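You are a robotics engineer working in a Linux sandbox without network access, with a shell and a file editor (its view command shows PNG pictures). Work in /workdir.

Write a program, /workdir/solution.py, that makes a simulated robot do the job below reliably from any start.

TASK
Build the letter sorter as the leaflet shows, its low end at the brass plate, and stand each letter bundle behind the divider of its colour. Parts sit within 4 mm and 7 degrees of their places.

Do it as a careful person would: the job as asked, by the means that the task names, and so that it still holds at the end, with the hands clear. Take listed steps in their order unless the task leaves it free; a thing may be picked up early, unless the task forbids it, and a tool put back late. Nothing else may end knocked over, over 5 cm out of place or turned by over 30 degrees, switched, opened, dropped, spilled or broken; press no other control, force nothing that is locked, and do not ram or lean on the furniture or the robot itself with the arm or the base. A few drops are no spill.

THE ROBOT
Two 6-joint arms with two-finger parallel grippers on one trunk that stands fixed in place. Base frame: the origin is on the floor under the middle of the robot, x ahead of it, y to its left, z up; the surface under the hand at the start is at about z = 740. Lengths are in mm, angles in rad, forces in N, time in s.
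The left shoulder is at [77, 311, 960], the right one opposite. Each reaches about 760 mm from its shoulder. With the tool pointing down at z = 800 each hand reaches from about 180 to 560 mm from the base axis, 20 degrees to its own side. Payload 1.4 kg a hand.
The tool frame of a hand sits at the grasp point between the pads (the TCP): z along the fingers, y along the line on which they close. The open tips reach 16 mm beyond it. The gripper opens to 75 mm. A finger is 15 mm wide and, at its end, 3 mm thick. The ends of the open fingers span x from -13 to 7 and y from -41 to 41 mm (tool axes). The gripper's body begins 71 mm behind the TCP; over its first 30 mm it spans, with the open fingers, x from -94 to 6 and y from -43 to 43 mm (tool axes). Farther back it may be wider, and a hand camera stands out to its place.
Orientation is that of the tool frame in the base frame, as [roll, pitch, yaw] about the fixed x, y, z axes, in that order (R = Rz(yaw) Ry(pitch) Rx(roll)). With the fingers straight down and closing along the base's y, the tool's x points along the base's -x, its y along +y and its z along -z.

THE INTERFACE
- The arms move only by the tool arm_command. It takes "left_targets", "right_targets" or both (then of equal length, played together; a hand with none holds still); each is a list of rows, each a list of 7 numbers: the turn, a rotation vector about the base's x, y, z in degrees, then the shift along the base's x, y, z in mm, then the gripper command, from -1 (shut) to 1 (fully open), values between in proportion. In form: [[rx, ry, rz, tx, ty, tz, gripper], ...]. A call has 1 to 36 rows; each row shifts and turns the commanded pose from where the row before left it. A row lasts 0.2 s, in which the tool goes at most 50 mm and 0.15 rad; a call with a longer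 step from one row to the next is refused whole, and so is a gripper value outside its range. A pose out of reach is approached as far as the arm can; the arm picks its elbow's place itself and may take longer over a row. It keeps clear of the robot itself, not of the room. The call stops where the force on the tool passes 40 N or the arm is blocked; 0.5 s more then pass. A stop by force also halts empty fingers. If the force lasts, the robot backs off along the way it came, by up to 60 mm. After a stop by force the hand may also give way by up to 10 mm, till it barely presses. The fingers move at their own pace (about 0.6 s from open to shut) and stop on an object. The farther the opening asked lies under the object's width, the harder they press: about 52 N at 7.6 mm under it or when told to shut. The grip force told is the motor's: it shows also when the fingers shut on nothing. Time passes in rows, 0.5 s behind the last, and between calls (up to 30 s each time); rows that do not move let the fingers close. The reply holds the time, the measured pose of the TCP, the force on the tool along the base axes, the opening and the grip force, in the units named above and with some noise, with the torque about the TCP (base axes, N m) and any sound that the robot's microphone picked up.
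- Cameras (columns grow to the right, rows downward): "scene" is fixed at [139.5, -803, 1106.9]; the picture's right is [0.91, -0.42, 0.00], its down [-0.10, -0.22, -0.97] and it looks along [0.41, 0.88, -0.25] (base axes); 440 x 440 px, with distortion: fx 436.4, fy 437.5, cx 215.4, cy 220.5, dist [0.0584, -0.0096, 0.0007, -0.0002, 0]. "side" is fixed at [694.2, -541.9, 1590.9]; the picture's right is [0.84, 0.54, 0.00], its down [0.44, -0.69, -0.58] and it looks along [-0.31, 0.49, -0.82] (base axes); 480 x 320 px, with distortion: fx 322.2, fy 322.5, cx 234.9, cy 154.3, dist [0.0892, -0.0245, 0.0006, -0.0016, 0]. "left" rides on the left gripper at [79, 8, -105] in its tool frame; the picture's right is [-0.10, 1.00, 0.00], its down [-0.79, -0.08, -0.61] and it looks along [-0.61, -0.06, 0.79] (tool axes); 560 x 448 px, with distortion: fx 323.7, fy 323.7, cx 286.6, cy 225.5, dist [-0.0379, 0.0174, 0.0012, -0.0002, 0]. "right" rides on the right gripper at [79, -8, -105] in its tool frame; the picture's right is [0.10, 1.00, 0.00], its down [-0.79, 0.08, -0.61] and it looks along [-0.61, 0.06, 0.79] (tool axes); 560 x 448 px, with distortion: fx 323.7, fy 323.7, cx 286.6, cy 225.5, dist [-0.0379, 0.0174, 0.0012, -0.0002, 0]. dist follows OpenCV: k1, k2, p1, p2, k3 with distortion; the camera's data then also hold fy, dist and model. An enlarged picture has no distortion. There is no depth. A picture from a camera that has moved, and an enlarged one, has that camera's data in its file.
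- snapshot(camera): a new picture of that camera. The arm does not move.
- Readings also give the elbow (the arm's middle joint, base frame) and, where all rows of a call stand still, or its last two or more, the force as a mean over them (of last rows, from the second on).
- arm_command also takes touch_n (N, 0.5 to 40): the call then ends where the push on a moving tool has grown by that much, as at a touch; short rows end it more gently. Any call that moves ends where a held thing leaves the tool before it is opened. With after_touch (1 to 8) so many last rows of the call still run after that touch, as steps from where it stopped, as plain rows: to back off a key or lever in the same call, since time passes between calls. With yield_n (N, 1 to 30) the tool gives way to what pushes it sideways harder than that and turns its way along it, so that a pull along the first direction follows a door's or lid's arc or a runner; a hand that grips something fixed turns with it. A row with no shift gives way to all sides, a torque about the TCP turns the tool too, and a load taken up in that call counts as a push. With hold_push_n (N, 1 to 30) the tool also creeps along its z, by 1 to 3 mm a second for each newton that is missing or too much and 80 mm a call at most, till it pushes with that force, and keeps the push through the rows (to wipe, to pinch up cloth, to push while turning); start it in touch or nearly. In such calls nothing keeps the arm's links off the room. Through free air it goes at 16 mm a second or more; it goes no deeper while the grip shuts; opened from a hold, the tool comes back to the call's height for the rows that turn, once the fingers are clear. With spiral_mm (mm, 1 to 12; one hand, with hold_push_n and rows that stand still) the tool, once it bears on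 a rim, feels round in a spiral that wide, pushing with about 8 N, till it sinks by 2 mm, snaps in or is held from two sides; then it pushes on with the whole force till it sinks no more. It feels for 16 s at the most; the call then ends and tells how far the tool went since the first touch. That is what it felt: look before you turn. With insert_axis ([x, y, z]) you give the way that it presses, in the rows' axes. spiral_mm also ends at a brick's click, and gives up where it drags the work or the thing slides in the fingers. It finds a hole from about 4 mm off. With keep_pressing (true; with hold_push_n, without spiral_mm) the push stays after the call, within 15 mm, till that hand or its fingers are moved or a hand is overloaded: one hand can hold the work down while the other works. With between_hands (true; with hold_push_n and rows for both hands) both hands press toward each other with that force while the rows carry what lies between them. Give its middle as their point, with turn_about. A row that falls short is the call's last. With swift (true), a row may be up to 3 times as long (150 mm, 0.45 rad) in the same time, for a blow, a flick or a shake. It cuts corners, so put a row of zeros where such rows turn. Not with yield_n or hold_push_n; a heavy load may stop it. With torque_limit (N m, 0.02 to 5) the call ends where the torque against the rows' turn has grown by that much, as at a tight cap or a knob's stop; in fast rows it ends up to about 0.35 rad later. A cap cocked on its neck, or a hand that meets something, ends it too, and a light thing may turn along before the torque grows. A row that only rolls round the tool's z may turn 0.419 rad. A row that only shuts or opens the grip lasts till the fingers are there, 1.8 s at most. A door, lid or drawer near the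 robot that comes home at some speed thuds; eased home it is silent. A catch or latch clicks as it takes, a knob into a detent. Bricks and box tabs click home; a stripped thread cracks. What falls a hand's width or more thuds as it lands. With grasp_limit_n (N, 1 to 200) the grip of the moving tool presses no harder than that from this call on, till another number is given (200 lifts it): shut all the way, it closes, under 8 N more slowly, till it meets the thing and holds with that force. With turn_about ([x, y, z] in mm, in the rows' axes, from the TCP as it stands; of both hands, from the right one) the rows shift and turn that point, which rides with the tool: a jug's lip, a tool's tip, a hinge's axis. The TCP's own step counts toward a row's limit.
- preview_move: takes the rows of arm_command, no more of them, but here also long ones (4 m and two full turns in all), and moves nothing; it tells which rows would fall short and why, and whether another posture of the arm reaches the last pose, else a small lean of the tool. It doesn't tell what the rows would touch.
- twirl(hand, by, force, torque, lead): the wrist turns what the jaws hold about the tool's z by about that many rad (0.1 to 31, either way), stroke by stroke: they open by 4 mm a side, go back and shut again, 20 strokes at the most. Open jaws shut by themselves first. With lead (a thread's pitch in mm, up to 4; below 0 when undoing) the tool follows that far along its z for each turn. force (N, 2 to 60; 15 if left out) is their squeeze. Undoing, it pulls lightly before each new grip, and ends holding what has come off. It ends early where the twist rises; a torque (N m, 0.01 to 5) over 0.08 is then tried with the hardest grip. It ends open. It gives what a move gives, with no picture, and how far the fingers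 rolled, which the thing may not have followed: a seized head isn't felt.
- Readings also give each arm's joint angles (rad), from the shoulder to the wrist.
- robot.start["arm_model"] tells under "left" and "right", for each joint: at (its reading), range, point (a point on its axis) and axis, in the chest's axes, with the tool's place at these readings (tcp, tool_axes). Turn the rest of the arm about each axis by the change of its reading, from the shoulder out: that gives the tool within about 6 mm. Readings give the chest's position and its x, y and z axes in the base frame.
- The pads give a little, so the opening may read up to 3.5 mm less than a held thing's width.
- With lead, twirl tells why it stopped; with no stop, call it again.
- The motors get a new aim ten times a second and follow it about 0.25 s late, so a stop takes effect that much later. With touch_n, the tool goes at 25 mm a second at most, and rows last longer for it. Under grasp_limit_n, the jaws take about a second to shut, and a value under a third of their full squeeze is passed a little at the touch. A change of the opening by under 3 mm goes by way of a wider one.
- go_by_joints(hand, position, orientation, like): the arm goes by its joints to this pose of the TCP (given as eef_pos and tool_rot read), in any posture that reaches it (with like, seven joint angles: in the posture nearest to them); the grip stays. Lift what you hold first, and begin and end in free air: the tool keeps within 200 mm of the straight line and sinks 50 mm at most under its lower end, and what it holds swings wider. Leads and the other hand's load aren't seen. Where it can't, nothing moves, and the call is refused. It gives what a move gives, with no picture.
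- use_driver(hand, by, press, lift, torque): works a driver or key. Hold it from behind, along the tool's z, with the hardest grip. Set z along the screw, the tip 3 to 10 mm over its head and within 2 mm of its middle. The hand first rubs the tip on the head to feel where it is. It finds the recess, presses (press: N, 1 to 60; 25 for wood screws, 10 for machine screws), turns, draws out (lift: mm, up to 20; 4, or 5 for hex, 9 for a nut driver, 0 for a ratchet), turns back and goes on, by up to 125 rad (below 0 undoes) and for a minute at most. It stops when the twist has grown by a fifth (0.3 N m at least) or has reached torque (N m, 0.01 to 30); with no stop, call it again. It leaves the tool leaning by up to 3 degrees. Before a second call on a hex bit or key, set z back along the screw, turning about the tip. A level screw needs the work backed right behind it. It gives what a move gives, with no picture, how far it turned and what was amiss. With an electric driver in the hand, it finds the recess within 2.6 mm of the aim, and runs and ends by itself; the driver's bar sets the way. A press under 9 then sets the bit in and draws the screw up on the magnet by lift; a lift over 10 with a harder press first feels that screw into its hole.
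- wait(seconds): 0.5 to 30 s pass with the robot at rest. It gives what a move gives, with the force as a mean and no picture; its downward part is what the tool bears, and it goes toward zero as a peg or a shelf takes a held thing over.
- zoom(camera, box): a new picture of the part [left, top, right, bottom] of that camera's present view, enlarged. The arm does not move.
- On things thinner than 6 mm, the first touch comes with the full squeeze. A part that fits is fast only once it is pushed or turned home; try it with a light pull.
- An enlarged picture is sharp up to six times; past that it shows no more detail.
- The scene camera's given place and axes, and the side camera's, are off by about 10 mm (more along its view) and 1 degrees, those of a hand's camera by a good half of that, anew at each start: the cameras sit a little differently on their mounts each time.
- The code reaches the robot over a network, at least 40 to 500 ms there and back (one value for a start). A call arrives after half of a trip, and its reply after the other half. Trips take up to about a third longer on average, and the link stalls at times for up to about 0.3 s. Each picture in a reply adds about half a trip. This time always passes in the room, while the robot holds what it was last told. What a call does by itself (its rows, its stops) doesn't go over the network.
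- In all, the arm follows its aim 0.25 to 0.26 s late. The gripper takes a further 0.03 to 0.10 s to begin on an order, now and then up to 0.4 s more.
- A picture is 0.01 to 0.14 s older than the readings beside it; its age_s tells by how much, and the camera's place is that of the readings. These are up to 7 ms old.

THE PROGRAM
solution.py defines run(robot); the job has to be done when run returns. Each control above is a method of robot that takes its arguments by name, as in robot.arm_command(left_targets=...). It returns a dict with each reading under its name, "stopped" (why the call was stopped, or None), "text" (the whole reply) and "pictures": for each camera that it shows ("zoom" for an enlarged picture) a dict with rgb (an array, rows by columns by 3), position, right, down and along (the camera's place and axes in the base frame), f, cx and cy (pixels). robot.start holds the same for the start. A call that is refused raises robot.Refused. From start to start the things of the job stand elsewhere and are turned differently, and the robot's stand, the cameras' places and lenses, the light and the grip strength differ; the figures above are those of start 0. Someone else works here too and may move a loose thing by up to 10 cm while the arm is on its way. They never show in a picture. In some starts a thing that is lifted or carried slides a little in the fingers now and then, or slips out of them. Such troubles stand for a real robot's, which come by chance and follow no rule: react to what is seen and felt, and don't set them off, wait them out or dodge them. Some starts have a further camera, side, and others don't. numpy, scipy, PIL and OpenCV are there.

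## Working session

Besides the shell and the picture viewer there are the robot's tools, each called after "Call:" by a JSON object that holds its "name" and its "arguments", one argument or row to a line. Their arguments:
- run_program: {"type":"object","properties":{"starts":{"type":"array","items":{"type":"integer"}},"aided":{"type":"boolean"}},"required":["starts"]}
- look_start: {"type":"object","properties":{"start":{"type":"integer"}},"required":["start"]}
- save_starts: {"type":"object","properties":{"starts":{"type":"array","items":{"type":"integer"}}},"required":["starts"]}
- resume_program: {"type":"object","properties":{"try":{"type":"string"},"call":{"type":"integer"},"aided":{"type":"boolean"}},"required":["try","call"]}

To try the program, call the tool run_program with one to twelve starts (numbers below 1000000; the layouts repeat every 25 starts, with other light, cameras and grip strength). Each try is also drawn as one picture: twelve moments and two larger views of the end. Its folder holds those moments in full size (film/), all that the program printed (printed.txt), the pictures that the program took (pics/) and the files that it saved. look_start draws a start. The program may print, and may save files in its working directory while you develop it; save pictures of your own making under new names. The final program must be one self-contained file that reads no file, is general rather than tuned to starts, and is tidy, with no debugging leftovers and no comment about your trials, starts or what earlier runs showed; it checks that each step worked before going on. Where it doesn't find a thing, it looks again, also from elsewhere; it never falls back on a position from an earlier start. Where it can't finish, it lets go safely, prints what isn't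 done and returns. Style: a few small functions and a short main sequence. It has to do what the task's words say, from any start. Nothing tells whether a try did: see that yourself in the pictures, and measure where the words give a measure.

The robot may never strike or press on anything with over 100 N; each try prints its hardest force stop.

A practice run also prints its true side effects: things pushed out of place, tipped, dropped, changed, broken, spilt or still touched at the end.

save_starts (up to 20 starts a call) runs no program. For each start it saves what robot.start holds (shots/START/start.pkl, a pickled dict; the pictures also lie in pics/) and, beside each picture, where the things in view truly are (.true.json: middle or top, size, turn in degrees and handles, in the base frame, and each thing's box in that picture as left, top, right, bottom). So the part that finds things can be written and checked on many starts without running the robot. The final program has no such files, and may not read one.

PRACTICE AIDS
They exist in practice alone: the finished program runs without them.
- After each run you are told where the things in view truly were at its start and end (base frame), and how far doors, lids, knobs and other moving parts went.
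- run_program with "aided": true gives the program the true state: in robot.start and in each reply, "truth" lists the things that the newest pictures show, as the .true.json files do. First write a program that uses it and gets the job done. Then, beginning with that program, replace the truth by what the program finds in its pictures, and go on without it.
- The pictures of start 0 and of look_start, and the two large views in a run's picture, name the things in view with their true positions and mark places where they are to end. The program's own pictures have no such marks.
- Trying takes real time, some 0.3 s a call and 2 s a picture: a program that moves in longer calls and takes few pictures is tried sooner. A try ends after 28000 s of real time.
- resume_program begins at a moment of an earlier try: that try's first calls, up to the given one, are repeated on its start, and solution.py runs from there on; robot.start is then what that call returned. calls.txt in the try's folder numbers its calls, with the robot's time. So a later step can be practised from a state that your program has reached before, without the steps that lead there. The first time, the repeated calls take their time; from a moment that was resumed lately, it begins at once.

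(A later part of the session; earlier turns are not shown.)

```bash
cd /workdir; ls; ls src dev; wc -l src/*; cat src/a_geom.py src/b_vision.py
```

```text
__pycache__
dev
pics
runs
shots
solution.py
src
start0
dev:
a.png
b.png
build.sh
cols.npy
common.py
dbg.py
dummy.py
e1.py
e2.py
e3.py
e4.py
e5.py
ed.py
fake.py
kin_test.py
lib0.py
m_scene0.png
m_scene1.png
m_side0.png
m_side1.png
mont.py
ov.py
p1.txt
p2.txt
r1.py
r2.py
r3.py
r4.py
rect.py
store.pkl
study.py
t1.py
t10.py
t11.py
t2.py
t3.py
t4.py
t5.py
t6.py
t7.py
t8.py
t9.py
truth.txt
vt.py

src:
a_geom.py
b_vision.py
c_hand.py
d_scene.py
e_see.py
f_plan.py
g_job.py
  223 src/a_geom.py
  183 src/b_vision.py
  142 src/c_hand.py
   66 src/d_scene.py
  185 src/e_see.py
  128 src/f_plan.py
  203 src/g_job.py
 1130 total
from types import SimpleNamespace

import cv2
import numpy as np
from scipy.spatial.transform import Rotation

inv, norm = np.linalg.inv, np.linalg.norm
X, Y, Z = np.eye(3)


# ---------------------------------------------------------------- poses (4 x 4, mm and degrees)

def pose(place=(0, 0, 0), turn=(0, 0, 0)):
    T = np.eye(4)
    T[:3, :3] = Rotation.from_rotvec(turn, degrees=True).as_matrix()
    T[:3, 3] = place
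    return T


def stepped(T, step):
    """T turned about its own origin by step[:3] and shifted by step[3:], both in the base's axes."""
    S = pose(T[:3, 3] + step[3:], step[:3])
    S[:3, :3] = S[:3, :3] @ T[:3, :3]
    return S


def step_to(A, B):
    """The step that takes pose A to pose B."""
    return np.r_[Rotation.from_matrix(B[:3, :3] @ A[:3, :3].T).as_rotvec(degrees=True), B[:3, 3] - A[:3, 3]]


def shifted(T, by):
    return pose(by) @ T


def apply(T, points):
    return np.asarray(points, float) @ T[:3, :3].T + T[:3, 3]


def heading(T):
    return np.degrees(np.arctan2(T[1, 0], T[0, 0]))


def on_table(x, y, yaw):
    return pose((x, y, TABLE), Z * yaw)


def unit(v):
    return v / np.maximum(norm(v, axis=-1, keepdims=True), 1e-9)


# ---------------------------------------------------------------- the things and their shapes

TABLE = 740
GROOVE_FLOOR, SLOT_FLOOR = 10, 8  # in the plinth and in the holders
# log(red / green), log(blue / green), and the tolerance of each
TINTS = {'table': (-.14, .15, .06, .06), 'wood': (.26, -.33, .09, .14), 'rail': (.25, -.34, .11, .15),
         'red': (.66, -.13, .2, .14), 'green': (-.39, -.33, .15, .12), 'yellow': (.11, -.68, .08, .19),
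         'blue': (-.24, .29, .13, .14), 'black': (0, .08, .13, .13), 'paper': (.01, -.07, .09, .1),
         'finger': (0, 0, .3, .35)}
STUFF = list(TINTS)
TABLE_COLOUR = 130 * np.exp([TINTS['table'][0], 0, TINTS['table'][1]])
SLOT_X, STEP_Z = np.arange(-80, 81, 40), np.arange(42, 99, 14)  # a rail's slots, and the height of the step before each
BAND = 40  # half the width of a bundle's coloured band
BOARD_SLOTS, BOARD_KIT = np.arange(-3, 4) * 37, ['yellow', 'blue', 'black', 'green', 'red']  # the rails follow
LETTER_SLOTS, LETTER_KIT = np.arange(-1.5, 2) * 58, ['yellow', 'blue', 'green', 'red']
LEAFLET = ['green', 'yellow', 'red', 'blue', 'black']  # the dividers, from the low end up
DIVIDER_ORDER, BUNDLE_ORDER = ['black', 'blue', 'red', 'green', 'yellow'], ['red', 'blue', 'green', 'yellow']


class Shape:
    """A solid as boxes (to hide or hit things), coloured spots (to find it) and edge samples (to fit it).

    A spot is a point, its normal and its stuff. A sample is a point, a direction, the normals and the stuffs of its
    faces a and b, whether it shows between them, and its length. Seen from outside, a lies left of the direction.
    """

    def __init__(self):
        self.boxes, self.spots, self.samples = np.zeros((0, 2, 3)), np.zeros((0, 7)), np.zeros((0, 16))

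    def box(self, low, high, stuff=None):
        low, high = np.sort([low, high], axis=0)
        self.boxes = np.r_[self.boxes, [[low, high]]]
        for normal in (X, -X, Y, -Y, Z) if stuff else ():
            self.patch(np.where(normal > 0, high, low), np.where(normal < 0, low, high), normal, stuff)

    def patch(self, low, high, normal, stuff, pitch=18):
        counts = np.round(np.subtract(high, low) / pitch).astype(int) + np.equal(low, high)
        points = low + np.subtract(high, low) * (np.indices(counts).reshape(3, -1).T + .5) / np.maximum(counts, 1)
        self.spots = np.r_[self.spots, np.c_[points, np.tile([*normal, STUFF.index(stuff)], (len(points), 1))]]

    def edge(self, p, q, a, b, stuff, other=None, crease=True, pitch=4):
        """An edge between faces with the normals a and b; with other, a border of paint on one face."""
        p, q = np.array(p, float), np.array(q, float)
        if np.cross(a, b) @ (q - p) < -1e-6:
            p, q = q, p
        count = max(2, round(norm(q - p) / pitch))
        rest = np.r_[unit(q - p), a, b, STUFF.index(stuff), STUFF.index(other or stuff), crease, min(4, norm(q - p) / count)]
        points = p + np.outer((np.arange(count) + .5) / count, q - p)
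        self.samples = np.r_[self.samples, np.c_[points, np.tile(rest, (count, 1))]]

    def prism(self, outline, half, stuff):
        """A board of thickness 2 * half with an anticlockwise outline in x and z."""
        points = np.array([(x, 0, z) for x, z in outline], float)
        sides = np.roll(points, -1, axis=0) - points
        normals = unit(np.cross(Y, sides))
        for i, (p, side, out) in enumerate(zip(points, sides, normals)):
            if norm(side) > 7:
                for sign in (-1, 1):
                    self.edge(p + sign * half * Y, p + side + sign * half * Y, out, sign * Y, stuff)
            if np.cross(sides[i - 1], side) @ Y < 0:
                self.edge(p - half * Y, p + half * Y, normals[i - 1], out, stuff, crease=normals[i - 1] @ out < .1)


def base_shape(length, width, height, slots, halves, slot_length, across):
    """A wooden base with chamfered slots, of the given half widths and distances from its middle along the axis across."""
    shape, corner, top = Shape(), np.array([length / 2, width / 2, 0]), height * Z
    shape.box(-corner, corner + top - 2 * Z, 'wood')
    for out in (X, Y, -X, -Y):
        along = np.cross(Z, out)
        p, q = (out - along) * corner, (out + along) * corner
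        shape.edge(p + top, q + top, out, Z, 'wood')
        shape.edge(q, q + top, out, along, 'wood')
        shape.patch(*np.sort([p + 12 * out, q + 12 * out], axis=0), Z, 'table', pitch=9)
    reach = np.cross(across, Z) * slot_length / 2
    for at, slot_half in zip(slots, halves):
        for sign in (-1, 1):
            lip = (at + sign * slot_half) * across + top - 1.5 * Z
            shape.edge(lip - reach, lip + reach, unit(Z - sign * across), -sign * across, 'wood', pitch=8)
            end = at * across + sign * reach + top
            shape.edge(end - across * slot_half, end + across * slot_half, Z, -sign * unit(reach), 'wood')
    return shape


def rail_shape():
    """A rail with its low end at -x."""
    shape = Shape()
    outline = [(-94, 2), (-92, 0), (92, 0), (94, 2)]
    ends = np.r_[-94, np.c_[SLOT_X - 2.6, SLOT_X + 2.6].ravel(), 94].reshape(6, 2)
    for i in range(5, -1, -1):
        (left, right), top = ends[i], STEP_Z[min(i, 4)]
        outline += [(right, top - 2), (right - 2, top), (left + 2, top), (left, top - 2)]
        shape.box((left, -3, 0), (right, 3, top), 'rail')
        if i:
            outline += [(left, STEP_Z[i - 1] - 14), (left - 5.2, STEP_Z[i - 1] - 14)]
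            shape.box((left - 7, -3, 0), (left + 2, 3, STEP_Z[i - 1] - 14))
    shape.prism(outline, 3, 'rail')
    return shape


def divider_shape(colour):
    shape = Shape()
    notch = [(-6.6, 0), (-3.6, 3), (-3.6, 12), (3.6, 12), (3.6, 3), (6.6, 0)]
    corner = [(70 + 10 * np.cos(a), 82 + 10 * np.sin(a)) for a in np.linspace(0, np.pi / 2, 5)]
    outline = [(-80, 3), (-77, 0)] + [(x + at, z) for at in (-50, 50) for x, z in notch] + [(77, 0), (80, 3)]
    shape.prism(outline + corner + [(-x, z) for x, z in corner[::-1]], 2, colour)
    shape.box((-80, -2, 0), (80, 2, 92), colour)
    if colour != 'black':
        shape.spots[(abs(shape.spots[:, 0]) < 40) & (shape.spots[:, 2] > 68), 6] = STUFF.index('paper')
        for sign in (-1, 1):
            label = [(sign * x, -2 * sign, z) for x, z in ((-40, 68), (40, 68), (40, 86), (-40, 86))]
            for i in range(4):
                shape.edge(label[i - 1], label[i], -sign * Y, -sign * Y, 'paper', colour)
    return shape


def bundle_shape(colour):
    shape = Shape()
    shape.prism([(-70, 0), (70, 0), (70, 90), (-70, 90)], 11, 'paper')
    shape.box((-70, -11, 0), (70, 11, 90), 'paper')
    shape.samples[abs(shape.samples[:, 0]) < BAND, 12:14] = STUFF.index(colour)
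    shape.spots[abs(shape.spots[:, 0]) < BAND, 6] = STUFF.index(colour)
    for sign in (-1, 1):
        loop = [(sign * BAND, sign * y, z) for y, z in ((-11, 0), (-11, 90), (11, 90), (11, 0))]
        for i, out in enumerate((-sign * Y, Z, sign * Y)):
            shape.edge(loop[i], loop[i + 1], out, out, colour, 'paper')
    return shape


def hand_shape(opening):
    """Fingers, body and wrist in the tool frame."""
    shape = Shape()
    for sign in (-1, 1):
        for tip, root, back, thick in ((16, 7, -14, 3.6), (7, 0, -19, 5), (0, -14, -29, 8), (-14, -22, -35, 10.5),
                                       (-22, -30, -41, 13.5), (-30, -36, -46, 16), (-36, -58, -70, 25)):
            shape.box((back, sign * (opening / 2 - 1), root), (9, sign * (opening / 2 + thick), tip))
    shape.box((-94, -50, -101), (6, 50, -58))
    shape.box((-78, -34, -275), (-10, 34, -101))
    return shape


def finger_outlines():
    """The outlines of the open fingers as their hand's camera sees them, in the tool frame."""
    shape, toward = Shape(), unit(X - Z)
    outline = np.array([(8, 57.5, -46.5), (8, 44.1, -14.5), (8, 41.5, .5), (8, 38.5, 14.5), (8, 37.5, 14.5),
                        (-5.5, 37.5, 14.5), (-21.1, 37.5, -5.5), (-34.6, 37.5, -26.5)])
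    for line in (outline[::-1], outline * (1, -1, 1)):
        for p, q in zip(line, line[1:]):
            shape.edge(p, q, toward, -toward, 'finger')
    return shape


def pierced(eye, points, solids):
    """Which of the points are hidden from the eye by the solids, a list of (shape, pose)."""
    hidden = np.zeros(len(points), bool)
    for shape, T in solids:
        start = apply(inv(T), eye)
        ray = apply(inv(T), points)[:, None] - start
        ray[abs(ray) < 1e-6] = 1e-6
        low, high = (shape.boxes[:, 0] + .4 - start) / ray, (shape.boxes[:, 1] - .4 - start) / ray
        enter, leave = np.minimum(low, high).max(-1), np.maximum(low, high).min(-1)
        hidden |= ((enter < leave) & (enter > 0) & (enter < 1)).any(-1)
    return hidden


def clearance(points, solids):
    """The distance of each point from the solids, below zero inside."""
    gap = np.inf
    for shape, T in solids:
        local = apply(inv(T), points)[..., None, :]
        outside = np.maximum(shape.boxes[:, 0] - local, local - shape.boxes[:, 1])
        gap = np.minimum(gap, (norm(np.maximum(outside, 0), axis=-1) + np.minimum(outside.max(-1), 0)).min(-1))
    return gap


# ---------------------------------------------------------------- fitting shapes to pictures

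def camera_pose(picture):
    T = pose(picture['position'])
    T[:3, :3] = Rotation.from_matrix(np.c_[picture['right'], picture['down'], picture['along']]).as_matrix()
    return T


def tint(rgb):
    logs = np.log(rgb + 4)
    return logs[..., [0, 2]] - logs[..., [1]]


def likeness(rgb, stuff):
    """How much colours look like the stuff (an index into STUFF), from 0 to 1."""
    model = np.array(list(TINTS.values()), np.float32)[stuff]
    return np.exp(-.5 * (((tint(rgb) - model[..., :2]) / model[..., 2:]) ** 2).sum(-1))


class View:
    """An undistorted picture with the pose T of its camera, and the solids that ride on the camera."""

    def __init__(self, picture, T, balance=1, riders=()):
        self.rgb = cv2.GaussianBlur(picture['rgb'].astype(np.float32), (0, 0), .6) * np.float32(balance)
        self.f, self.centre, self.T = picture['f'], np.array([picture['cx'], picture['cy']]), T
        self.size, self.riders = np.array(self.rgb.shape[1::-1]), riders

    def project(self, points):
        local = apply(inv(self.T), points)
        return local[..., :2] / np.maximum(local[..., 2:], 1) * self.f + self.centre

    def inside(self, pixels):
        return ((pixels > 3) & (pixels < self.size - 4)).all(-1)

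    def hidden(self, points, solids):
        return pierced(self.T[:3, 3], points, [(shape, self.T @ T) for shape, T in self.riders] + solids)

    def colours(self, pixels):
        pixels = pixels.astype(np.float32)
        return cv2.remap(self.rgb, pixels[..., 0], pixels[..., 1], cv2.INTER_LINEAR, borderMode=cv2.BORDER_REPLICATE)


def visible_edges(view, shape, T, solids):
    """The edge samples of a shape at T that the view should show, in the base frame."""
    s = shape.samples.copy()
    s[:, :3] = apply(T, s[:, :3])
    s[:, 3:12] = (s[:, 3:12].reshape(-1, 3) @ T[:3, :3].T).reshape(-1, 9)
    facing = np.einsum('nfk,nk->nf', s[:, 6:12].reshape(-1, 2, 3), unit(view.T[:3, 3] - s[:, :3])) > .015
    keep = facing.any(1) & (~facing.all(1) | (s[:, 14] > 0)) & view.inside(view.project(s[:, :3]))
    keep[keep] = ~view.hidden(s[keep, :3], solids)
    return np.c_[s[keep], facing[keep]]


def edge_candidates(view, s, radius):
    """Across each sample: the offsets (px) and strengths of the likeliest edges, and px per mm of motion."""
    pixel = view.project(s[:, :3])
    along = view.project(s[:, :3] + s[:, 3:6]) - pixel
    length, along = norm(along, axis=1) * s[:, 15], unit(along)
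    across = along[:, ::-1] * (1, -1)
    line = pixel[:, None] + np.arange(-radius - 4, radius + 5)[:, None] * across[:, None]
    rgb = sum(view.colours(line + k * along[:, None]) for k in (-1, 0, 1)) / 3
    change = rgb[:, 3:-1] - rgb[:, 1:-3]
    slope = np.sqrt(change.mean(-1) ** 2 + 4 * change.var(-1))
    before, here, after = slope[:, 1:-3], slope[:, 2:-2], slope[:, 3:-1]
    peak = (here > before) & (here >= after) & view.inside(line[:, 4:-4])
    offset = np.arange(-radius, radius + 1) + .5 * (before - after) / np.minimum(before - 2 * here + after, -1e-6)
    side_a, side_b = rgb[:, 6:-2], rgb[:, 2:-6]
    contrast = (here / (rgb[:, 4:-4].mean(-1) + 15)) ** 2
    strength = peak * contrast / (contrast + .008)
    stuff, facing = s[:, 12:14].astype(int), s[:, 16:18] > 0
    for face, (near, far) in enumerate(((side_a, rgb[:, 8:]), (side_b, rgb[:, :-8]))):
        alike = np.maximum(likeness(near, stuff[:, [face]]), .7 * likeness(far, stuff[:, [face]]))
        strength *= np.where(facing[:, [face]], .1 + .9 * alike, 1)
    # Between two faces of one colour, the one that faces upward is the brighter.
    upward = np.where(facing.all(1), s[:, 8] - s[:, 11], (facing[:, 0] & (s[:, 8] > .6)) * 1. - (facing[:, 1] & (s[:, 11] > .6)))
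    darker = (side_a - side_b).sum(-1) * (upward * (abs(upward) > .5))[:, None] < 0
    strength *= np.where(darker & (norm(tint(side_a) - tint(side_b), axis=-1) < .25), .2, 1)
    best = np.argsort(-strength, axis=1)[:, :min(8, 2 + radius // 3)]
    gradient = np.stack([((view.project(s[:, :3] + .01 * axis) - pixel) * across).sum(1) * 100 for axis in (X, Y, Z)], 1)
    offset = np.take_along_axis(np.where(peak, offset, 1e3), best, 1)
    return offset, np.take_along_axis(strength, best, 1), gradient, np.minimum(length / 4, 1)


def motion_rows(points, gradient, T):
    """Px of edge motion per degree and mm that the pose T, which carries the points, moves in its own axes."""
    return np.c_[np.radians(np.cross(points - T[:3, 3], gradient)) @ T[:3, :3], gradient @ T[:3, :3]]


def solve(J, offset, strength, weight, stiffness, pull, starts, widths):
    """The step that best lays the samples on candidate edges, searched from many starts with narrowing windows."""
    steps = starts
    for width in widths:
        miss = offset - (steps @ J.T)[..., None]
        match = strength / (1 + (miss / width) ** 2) ** 2
        choice = match.argmax(-1)[..., None]
        miss, match = (np.take_along_axis(v, choice, -1)[..., 0] for v in (miss, match))
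        score = match @ weight - .1 * (((steps @ stiffness) - 2 * pull) * steps).sum(1)
        w = match * weight / max(1, width / 2) ** 2
        normal = (J.T * w[:, None]) @ J + stiffness
        steps = steps + np.linalg.solve(normal, ((w * miss) @ J + pull - steps @ stiffness)[..., None])[..., 0]
    return steps[score.argmax()]


def own_step(T, other):
    """The turn and shift from T to the other pose, in T's own axes."""
    return step_to(np.eye(4), inv(T) @ other)


def belief_terms(free, beliefs):
    """Normal equations of the beliefs: (thing, expected pose, spread, what it rides on or None)."""
    stiffness, pull = np.zeros((6 * len(free),) * 2), np.zeros(6 * len(free))
    for thing, expected, spread, carrier in beliefs:
        rows = np.zeros((6, len(free), 6))
        rows[:, free.index(thing)] = np.eye(6)
        if carrier in free:
            R, lever = expected[:3, :3].T, np.radians(np.cross(np.eye(3), expected[:3, 3])).T
            rows[:, free.index(carrier)] = -np.block([[R, 0 * R], [R @ lever, R]])
        rows = rows.reshape(6, -1) / np.c_[list(spread)]
        stiffness += rows.T @ rows
        pull += rows.T @ (own_step(thing.T, expected if carrier is None else carrier.T @ expected) / spread)
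    return stiffness, pull


def fit(views, things, solids, beliefs, radii):
    """Moves the views and things that the beliefs name until the things' edges lie on those in the pictures.

    One round for each search radius (px). Notes each thing's share of matched edges, and returns that of all.
    """
    free = list(dict.fromkeys(belief[0] for belief in beliefs))
    random = np.random.default_rng(0)
    for thing in things:
        thing.share = 0
    for radius in radii:
        blocks, owner = [], []
        for view in views:
            for index, thing in enumerate(things):
                s = visible_edges(view, thing.shape, thing.T, [(solid.shape, solid.T) for solid in solids])
                if len(s):
                    offset, strength, gradient, weight = edge_candidates(view, s, radius)
                    J = np.zeros((len(s), len(free), 6))
                    for mover, sign in ((thing, 1), (view, -1)):
                        if mover in free:
                            J[:, free.index(mover)] = sign * motion_rows(s[:, :3], gradient, mover.T)
                    blocks.append((J.reshape(len(s), -1), offset, strength, weight))
                    owner += [index] * len(s)
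        if not blocks:
            return 0
        J, offset, strength, weight = (np.concatenate(column) for column in zip(*blocks))
        stiffness, pull = belief_terms(free, beliefs)
        starts, some, widths = np.zeros((1, len(pull))), slice(None), [2.5, 2, 1.5, 1.5, 1.5, 1.5]
        if radius > 5:
            spread = inv(stiffness + J.T @ J / len(J) / (radius / 3) ** 2)
            starts = random.multivariate_normal(starts[0], spread, 4 * radius) * np.c_[np.linspace(0, 1.3, 4 * radius)]
            some = slice(None, None, 1 + len(J) // 600)
            widths = list(np.geomspace(radius / 5 + 1, 2, 9)) + [2, 2]
        step = solve(J[some], offset[some], strength[some], weight[some], stiffness, pull, starts, widths)
        for mover, own in zip(free, step.reshape(-1, 6)):
            mover.T = mover.T @ pose(own[3:], own[:3])
    matched = ((abs(offset - (J @ step)[:, None]) < 1.3) & (strength > .15)).any(1) * weight
    hits, counts = (np.bincount(owner, values, len(things)) for values in (matched, weight))
    for thing, share in zip(things, hits / (counts + 3)):
        thing.share = share
    return hits.sum() / (counts.sum() + 10)


def place_all(movers, poses):
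    for mover, T in zip(movers, poses):
        mover.T = T


def best_fit(view, things, solids, belief, *rounds):
    """Fits the one mover of the belief with each list of radii in turn, till most edges match, and keeps the best."""
    mover, trials = belief[0], []
    start = mover.T
    for radii in rounds:
        mover.T = start
        trials.append((fit([view], things, solids, [belief], radii), mover.T))
        if trials[-1][0] > .85:
            break
    share, mover.T = max(trials, key=lambda trial: trial[0])
    return share
```

```bash
cd /workdir; cat src/c_hand.py src/d_scene.py src/e_see.py
```

```text
# ---------------------------------------------------------------- the hands

DOWN = pose(turn=180 * Y)  # fingers down, camera toward the robot
UPPER_ARM, FOREARM = 264, 252.2
HAND_CORNERS = np.array([(x, y, z) for x, z in ((0, 16), (-94, -58), (95, -90)) for y in (-40, 40)])


class Trouble(Exception):
    """A step has not worked."""


def posture(shoulder, T):
    """How far (mm) tool poses lie within an arm's reach, and the heading (degrees) that its joints add up to."""
    wrist = T[..., :3, 3] + T[..., :3, :3] @ (-44, 0, -166.3) - shoulder
    swing = np.arctan2(wrist[..., 1], wrist[..., 0])
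    cos, sin = np.cos(swing)[..., None], np.sin(swing)[..., None]
    x, y, up = (T[..., i, :3] * (-1, 1, -1) for i in range(3))
    ahead, aside = cos * x + sin * y, cos * y - sin * x
    pitch, roll = np.arctan2(ahead[..., 2], up[..., 2]), np.arctan2(aside[..., 0], aside[..., 1])
    out, high = norm(wrist[..., :2], axis=-1) + 74 * np.sin(pitch) - 20, wrist[..., 2] + 74 * np.cos(pitch)
    span = np.hypot(out, high)
    elbow = np.arccos(np.clip((span ** 2 - UPPER_ARM ** 2 - FOREARM ** 2) / (2 * UPPER_ARM * FOREARM), -1, 1))
    lift = np.arctan2(out, high) - np.arctan2(FOREARM * np.sin(elbow), UPPER_ARM + FOREARM * np.cos(elbow))
    bend = pitch + 2.9 - lift - elbow
    margins = [511 - span, span - 200, out - 60, 200 * (1.51 - abs(bend)), 200 * (2.02 - abs(roll))]
    return np.min(margins, axis=0), np.degrees(swing + roll)


class Hand:
    """One arm. Its tool is told to be at aim and read to be at read; the pictures show it at T."""

    def __init__(self, robot, name):
        self.robot, self.name, self.side = robot, name, 1 if name == 'left' else -1
        self.shoulder = np.array([60, 300 * self.side, 960])
        self.error, self.balance, self.opening = np.zeros(6), np.ones(3), 75
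        self.part = self.hold = None  # what it carries, and that thing's pose in the tool frame
        self.note(robot.start)
        self.aim, self.lens = self.read, robot.start['pictures'][name]
        self.given_mount = self.mount = inv(self.read) @ camera_pose(self.lens)

    @property
    def T(self):
        return stepped(self.read, self.error)

    def note(self, reply):
        self.read = pose(reply[f'{self.name}_eef_pos'])
        self.read[:3, :3] = Rotation.from_euler('xyz', reply[f'{self.name}_tool_rot']).as_matrix()
        self.width = reply[f'{self.name}_gripper_width']
        self.shape = hand_shape(self.width)
        self.carry_along()

    def seen_from(self, view):
        self.error = step_to(self.read, view.T @ inv(self.mount))
        self.carry_along()

    def carry_along(self):
        if self.part:
            self.part.T = self.T @ self.hold

    def reach(self, T):
        return posture(self.shoulder, T)[0]

    def outline(self):
        """The points of the tool frame that may hang lowest."""
        return np.r_[HAND_CORNERS, apply(self.hold, self.part.corners)] if self.part else HAND_CORNERS

    def eased(self, T):
        """T, leaned out or in about the foot of what it carries as far as it takes to bring it into reach."""
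        foot, outline = apply(T, self.hold[:3, 3] if self.part else 16 * Z), self.outline()
        axis, floor = unit(np.cross(foot - self.shoulder, Z)), apply(T, outline)[:, 2].min()
        for lean in sorted(np.r_[-20:6:.5, 6:60:2], key=abs):
            leaned = pose(foot, axis * lean) @ shifted(T, -foot)
            leaned = shifted(leaned, Z * (floor - apply(leaned, outline)[:, 2].min()))
            if self.reach(stepped(leaned, -self.error)) > 0:
                return leaned
        return T

    def follow(self, poses, pace=30, slack=False):
        """Moves through the poses at pace (mm a row); with slack, the aim first lets go of its lead on the tool."""
        offset, rows = step_to(self.T, self.read if slack else self.aim), []
        for T in poses:
            step = step_to(self.aim, stepped(T, offset))
            count = int(np.ceil(max(norm(step[3:]), 4 * norm(step[:3]), .1) / pace))
            rows += [step / count] * count
            self.aim = stepped(self.aim, step)
        rows = np.c_[rows + [np.zeros(6)], np.full(len(rows) + 1, self.opening / 37.5 - 1)].tolist()
        for first in range(0, len(rows), 36):
            reply = self.robot.arm_command(**{f'{self.name}_targets': rows[first:first + 36]})
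            self.note(reply)
            if reply['stopped']:
                self.aim = self.read
                raise Trouble(f'the {self.name} hand was stopped: {reply["stopped"]}')

    def go(self, *goals, pace=10):
        """Moves straight from one goal to the next."""
        path = []
        for start, goal in zip((self.T,) + goals, goals):
            step = step_to(start, goal)
            path += [stepped(start, step * share) for share in np.linspace(0, 1, 2 + int(norm(step[3:]) / 20))[1:]]
        self.follow([self.eased(T) for T in path], pace)

    def raised(self, T, height):
        return shifted(T, Z * max(0, height - apply(T, self.outline())[:, 2].min()))

    def travel(self, goal, height):
        """Moves up, and across to above the goal, with everything that it carries above height."""
        start, shift = self.T, (goal - self.T)[:3, 3]
        rise = self.raised(start, height)[2, 3] - start[2, 3]
        path = [shifted(start, Z * up) for up in np.linspace(0, rise, 1 + int(np.ceil(rise / 20)))]
        turn = Z * (posture(self.shoulder, goal)[1] - posture(self.shoulder, start)[1])
        rest = own_step(stepped(start, np.r_[turn, 0, 0, 0]), goal)[:3]
        for share in np.linspace(0, 1, 2 + int(max(norm(shift), 4 * norm(turn), 4 * norm(rest)) / 26)):
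            path.append(self.raised(stepped(start @ pose(turn=rest * share), np.r_[turn, shift] * share), height))
        self.follow([self.eased(T) for T in path], slack=True)
        self.aim = self.read

    def grip(self, opening):
        """Opens or shuts the fingers and returns how wide they then stand."""
        self.opening = opening
        self.note(self.robot.arm_command(**{f'{self.name}_targets': [[0] * 6 + [opening / 37.5 - 1]] * 3}))
        return self.width

    def look(self, focus=None):
        """A view through the hand's camera, enlarged on the points in focus."""
        whole = View(self.lens, self.T @ self.mount)
        box = np.array([(0, 0), whole.size])
        if focus is not None:
            pixels = whole.project(focus)
            box = np.clip([pixels.min(0) - 15, pixels.max(0) + 15], [[0], [80]], whole.size - [[80], [0]])
        picture = self.robot.zoom(camera=self.name, box=box.ravel().tolist())['pictures']['zoom']
        self.read = camera_pose(picture) @ inv(self.given_mount)
        return View(picture, self.T @ self.mount, self.balance, [(self.shape, inv(self.mount))])

    def aimed(self, eye, target):
        """The tool pose with the camera at eye that shows the target in the open, beyond the fingertips."""
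        along = unit(np.subtract(target, eye))
        right = unit(np.cross(Z, along))
        camera = pose(eye)
        camera[:3, :3] = np.c_[right, np.cross(along, right), along]
        return camera @ pose(turn=-17 * X) @ inv(self.mount)


# ---------------------------------------------------------------- the scene

# For each kind of thing: how far under its top it is gripped, how wide the fingers stand around it when they take it
# and when they let go, and the heights above its place at which it is lined up, each with the miss that is allowed.
KINDS = {'rail': (26, 24, 18, ((45, 4), (20, 1.4))), 'divider': (26, 22, 16, ((65, 4), (45, 1.4))),
         'bundle': (14, 40, 26, ((80, 2.5), (14, 1.5))), 'plinth': (-4, 52, 50, ()), 'holder': (0, 0, 0, ())}


class Thing:
    """A base, or a part that stands in a base at the pose seat and belongs at the pose place on the plinth."""

    def __init__(self, name, shape, base=None, seat=np.eye(4), place=None):
        self.name, self.shape, self.base, self.seat, self.place = name, shape, base, seat, place
        self.T, self.dragged, self.kind = on_table(5000, 0, 0) @ seat, np.zeros(3), name.split()[-1]
        self.share = 0  # of its edges, in the last view that it was fitted to
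        self.depth, self.opening, self.release, self.hovers = KINDS[self.kind]
        low, high = shape.boxes[:, 0].min(0), shape.boxes[:, 1].max(0)
        self.size, self.corners = high - low, low + (high - low) * np.indices((2, 2, 2)).reshape(3, -1).T


def solids_of(things):
    return [(thing.shape, thing.T) for thing in things]


class Scene:
    """The hands, the three bases, and the parts in the order in which they are put in."""

    def __init__(self, robot):
        self.hands = [Hand(robot, 'left'), Hand(robot, 'right')]
        self.plinth = Thing('plinth', base_shape(190, 212, 24, (-50, 50), [3.6] * 2, 189.2, X))
        boards = Thing('board holder', base_shape(206, 255.4, 22, BOARD_SLOTS, [2.8] * 5 + [3.7] * 2, 191, Y))
        letters = Thing('letter holder', base_shape(164, 224, 26, LETTER_SLOTS, [12] * 4, 142, Y))
        self.holders, self.bases, self.parts = [boards, letters], [boards, letters, self.plinth], []
        self.front = self.arranged = None  # the table's near edge, and where the plinth was last found to stand well
        for name, slot, side in (('first rail', 6, -1), ('second rail', 5, 1)):
            seat, place = pose((0, BOARD_SLOTS[slot], SLOT_FLOOR)), pose((50 * side, 0, GROOVE_FLOOR), 90 * Z)
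            self.parts.append(Thing(name, rail_shape(), boards, seat, place))
        for colour in DIVIDER_ORDER:
            i, seat = LEAFLET.index(colour), pose((0, BOARD_SLOTS[BOARD_KIT.index(colour)], SLOT_FLOOR))
            place = pose((0, SLOT_X[i], GROOVE_FLOOR + STEP_Z[i] - 26))
            self.parts.append(Thing(f'{colour} divider', divider_shape(colour), boards, seat, place))
        for colour in BUNDLE_ORDER:
            i, seat = LEAFLET.index(colour), pose((0, LETTER_SLOTS[LETTER_KIT.index(colour)], SLOT_FLOOR))
            place = pose((0, SLOT_X[i] + 20, GROOVE_FLOOR + STEP_Z[i + 1]))
            self.parts.append(Thing(f'{colour} bundle', bundle_shape(colour), letters, seat, place))
        self.things = self.bases + self.parts

    def group(self, base):
        return [base] + [part for part in self.parts if part.base is base]

    def move(self, base, T):
        change = T @ inv(base.T)
        for thing in self.group(base):
            thing.T = change @ thing.T

    def headroom(self):
        """A height above which nothing is in the way."""
        return 30 + max(part.T[2, 3] + part.size[2] for part in self.parts if part.base)

    def hand_for(self, part):
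        return self.hands[part.kind == 'bundle']

    def other(self, hand):
        return self.hands[hand is self.hands[0]]


# ---------------------------------------------------------------- finding things

LOOSE_VIEW = (3, 3, 3, 14, 14, 14)  # spreads of beliefs: degrees about, then mm along, a thing's own x, y and z
PLAY = (2.5, .3, .6, 3, 1.2, .4)
SEEN, FOUND = .55, .64  # the share of its edges that a thing must show where it is expected, and elsewhere
WHOLE_TABLE = [(x, y) for x in (400, 550) for y in range(-375, 376, 150)]
VANTAGES = [((170, 190, 1130), (400, 150)), ((230, 330, 1130), (500, 30)), ((250, 330, 1150), (480, 330))]


class Lost(Trouble):
    """A base is not where it was last seen."""

    def __init__(self, base):
        super().__init__(f'the {base.name} is not where it was')
        self.base = base


def calibrate(hand):
    """Finds the camera's cast from the table's colour, and how it sits on the hand from the fingers' outlines."""
    view = hand.look()
    rgb = view.colours(view.project(np.mgrid[360:700:8, -500:500:8, TABLE:TABLE + 1][..., 0].T)).reshape(-1, 3)
    cast = np.ones(3)
    for _ in range(6):
        weight = likeness(rgb * cast, STUFF.index('table')) ** .3
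        cast = TABLE_COLOUR / np.average(rgb, axis=0, weights=weight)
    hand.balance = hand.balance * cast
    view.T, view.rgb, view.riders = hand.given_mount, view.rgb * np.float32(cast), []
    fingers = SimpleNamespace(shape=finger_outlines(), T=np.eye(4))
    share = fit([view], [fingers], [], [(view, view.T, (.6, .6, .6, 6, 6, 9), None)], (60, 12, 4))
    if share > .75:
        hand.mount = view.T
    return share > .75


def standing(scene, base):
    """The beliefs that the parts on a base stand at their seats."""
    return [(part, base.T @ part.seat, PLAY, None) for part in scene.group(base)[1:]]


def lock(hand, view, scene, base):
    """Fits the view to a base and its parts, and returns the share of their edges that it shows."""
    group, solids = scene.group(base), scene.things + [scene.other(hand)]
    loose = (view, view.T, LOOSE_VIEW, None)
    share = best_fit(view, group, solids, loose, (5, 5, 4), (40, 10, 4))
    if share < .35:
        return share
    fit([view], group, solids, [loose], (4,))
    for belief in standing(scene, base):
        if belief[0].share < .7:
            best_fit(view, belief[:1], solids, belief, (4,), (25, 8, 4))
    return fit([view], group, solids, [loose] + standing(scene, base), (4, 4))


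def likely_poses(view, scene, base, yaws):
    """Poses of a base on the table, sorted by how well its colours and those of its parts match the view."""
    small = cv2.resize(view.rgb, None, fx=.25, fy=.25, interpolation=cv2.INTER_AREA)
    maps = np.stack([likeness(small, stuff) for stuff in range(len(STUFF))])
    pixels = np.indices(small.shape[:2]).reshape(2, -1).T[:, ::-1] * 4 + 1.5
    rays = np.c_[(pixels - view.centre) / view.f, np.ones(len(pixels))]
    maps[:, view.hidden(apply(view.T, 500 * rays), []).reshape(small.shape[:2])] = .25
    maps[:, [0, -1]] = maps[:, :, [0, -1]] = .25
    eye, grid = view.T[:3, 3], np.mgrid[-72:73:12, -72:73:12, :1].reshape(3, -1).T
    taken, found = np.array([other.T[:3, 3] for other in scene.bases if other is not base]), []
    for T in (on_table(*centre, yaw) for centre in WHOLE_TABLE for yaw in yaws):
        solids = [(thing.shape, T @ thing.seat) for thing in scene.group(base)]
        spots = np.concatenate([np.c_[apply(at, shape.spots[:, :3]), shape.spots[:, 3:6] @ at[:3, :3].T,
                                      shape.spots[:, 6]] for shape, at in solids])
        weight = (spots[:, 3:6] * unit(eye - spots[:, :3])).sum(1)
        seen = weight > .15
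        seen[seen] = ~pierced(eye, spots[seen, :3], solids)
        pixels = np.clip(view.project(spots[seen, :3] + grid[:, None]), 0, view.size - 1).astype(int) // 4
        score = maps[spots[seen, 6].astype(int), pixels[..., 1], pixels[..., 0]] @ weight[seen] / weight[seen].sum()
        score *= norm(T[:3, 3] + grid[:, None] - taken, axis=-1).min(1) > 160
        found.append((score.max(), shifted(T, grid[score.argmax()])))
    return [T for _, T in sorted(found, key=lambda item: -item[0])]


def blame_base(view, camera, scene, base):
    """Puts a fitted view back at the camera's place and heading, and lets the base take up the difference."""
    change = stepped(view.T, -step_to(camera, view.T) * (0, 0, 1, 1, 1, 0)) @ inv(view.T)
    scene.move(base, change @ base.T)
    view.T = change @ view.T


def search(hand, view, scene, base, yaws):
    """Looks for a base all over the table and tells whether the view shows it."""
    group, camera, trials = scene.group(base), view.T, []
    before = [thing.T for thing in group]
    for T in likely_poses(view, scene, base, yaws)[:6]:
        place_all([view] + group, [camera] + [T @ thing.seat for thing in group])
        trials.append((lock(hand, view, scene, base), view.T, [thing.T for thing in group]))
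    share, view.T, poses = max(trials, key=lambda trial: trial[0])
    place_all(group, poses if share > FOUND else before)
    if share > FOUND:
        blame_base(view, camera, scene, base)
        hand.seen_from(view)
    return share > FOUND


def sight(hand, scene, base, focus=None, moved=False):
    """A fitted view of a base through the hand's camera. It tells where the hand is, or else how the base has moved."""
    view = hand.look(focus)
    camera = view.T
    share = lock(hand, view, scene, base)
    if share > SEEN and moved:
        blame_base(view, camera, scene, base)
    error = step_to(hand.read @ hand.mount, view.T)
    if share < SEEN or norm(error[:3]) > 10 or norm(error[3:]) > 40:
        raise Lost(base)
    hand.seen_from(view)
    return view


def stand_back(hand, scene, vantage=0):
    (x, y, z), (ahead, aside) = VANTAGES[vantage]
    hand.travel(hand.aimed((x, y * hand.side, z), (ahead, aside * hand.side, TABLE + 20)), scene.headroom())


def find(hand, scene, base, yaws):
    """Looks over the whole table for a base, from one vantage after the other."""
    for vantage in range(len(VANTAGES)):
        stand_back(hand, scene, vantage)
        if search(hand, view := hand.look(), scene, base, yaws):
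            return view
    raise Trouble(f'the {base.name} cannot be found')


def table_front(view, plinth):
    """How near to the robot the table reaches in front of the plinth."""
    start = apply(plinth.T, plinth.corners)[:, 0].min() - 15
    points = np.mgrid[start:150:-3, -150:151:10, TABLE:TABLE + 1][:, :, :, 0].transpose(1, 2, 0) + plinth.T[1, 3] * Y
    pixels = view.project(points)
    on_table_top = ((likeness(view.colours(pixels), STUFF.index('table')) > .2) & view.inside(pixels)).mean(1) > .4
    return points[np.argmin(on_table_top), 0, 0]


def end_face(end):
    """Points on an end face of the plinth, and which of them the brass plate would cover."""
    points = np.array([(x, -107, z) for x in np.r_[-84:-44:4, -28:29:4, 48:85:4] for z in (8, 12, 16)])
    return apply(end, points), abs(points[:, 0]) < 30


def plain_sight(eye, end, scene):
    """How squarely an eye sees an end face of the plinth, or zero where too much of it is hidden."""
    points, on_plate = end_face(end)
    free = ~pierced(eye, points, solids_of(scene.things))
    return -end[:3, 1] @ unit(eye - points.mean(0)) * (min(free[on_plate].mean(), free[~on_plate].mean()) > .6)


def face_brass_plate(scene):
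    """Looks at an end of the plinth and turns its frame so that the brass plate is at -y."""
    plinth = scene.plinth
    eyes = [(hand, np.array([x, y * hand.side, 1070])) for hand in scene.hands
            for x in (150, 250, 350) for y in (150, 250, 350, 420)]
    sights = [(hand, eye, turn) for hand, eye in eyes for turn in (0, 180)
              if hand.reach(hand.aimed(eye, plinth.T[:3, 3])) > 0]
    sights.sort(key=lambda s: -plain_sight(s[1], plinth.T @ pose(turn=s[2] * Z), scene))
    for hand, eye, turn in sights[:6]:
        hand.travel(hand.aimed(eye, plinth.T[:3, 3]), scene.headroom())
        sight(hand, scene, plinth)
        view = sight(hand, scene, plinth, apply(plinth.T, plinth.corners))
        points, on_plate = end_face(plinth.T @ pose(turn=turn * Z))
        free = ~view.hidden(points, solids_of(scene.things))
        yellowness = -tint(view.colours(view.project(points)[None])[0])[:, 1]
        stand_back(hand, scene)
        if min((free & on_plate).sum(), (free & ~on_plate).sum()) > 12:
            brass = np.median(yellowness[free & on_plate]) - np.median(yellowness[free & ~on_plate])
            if not .06 < brass < .14:
                plinth.T = plinth.T @ pose(turn=(turn if brass > .1 else turn + 180) * Z)
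                return
    raise Trouble('the brass plate cannot be made out')


def survey(scene):
    (left, right), (boards, letters, plinth) = scene.hands, scene.bases
    for hand in scene.hands:
        if not any(stand_back(hand, scene, vantage) or calibrate(hand) for vantage in range(len(VANTAGES))):
            raise Trouble(f'the {hand.name} camera does not show its fingers')
    find(left, scene, boards, range(0, 360, 8))
    scene.front = table_front(find(left, scene, plinth, range(0, 180, 8)), plinth)
    sight(right, scene, plinth)
    find(right, scene, letters, range(0, 360, 8))
    face_brass_plate(scene)
```

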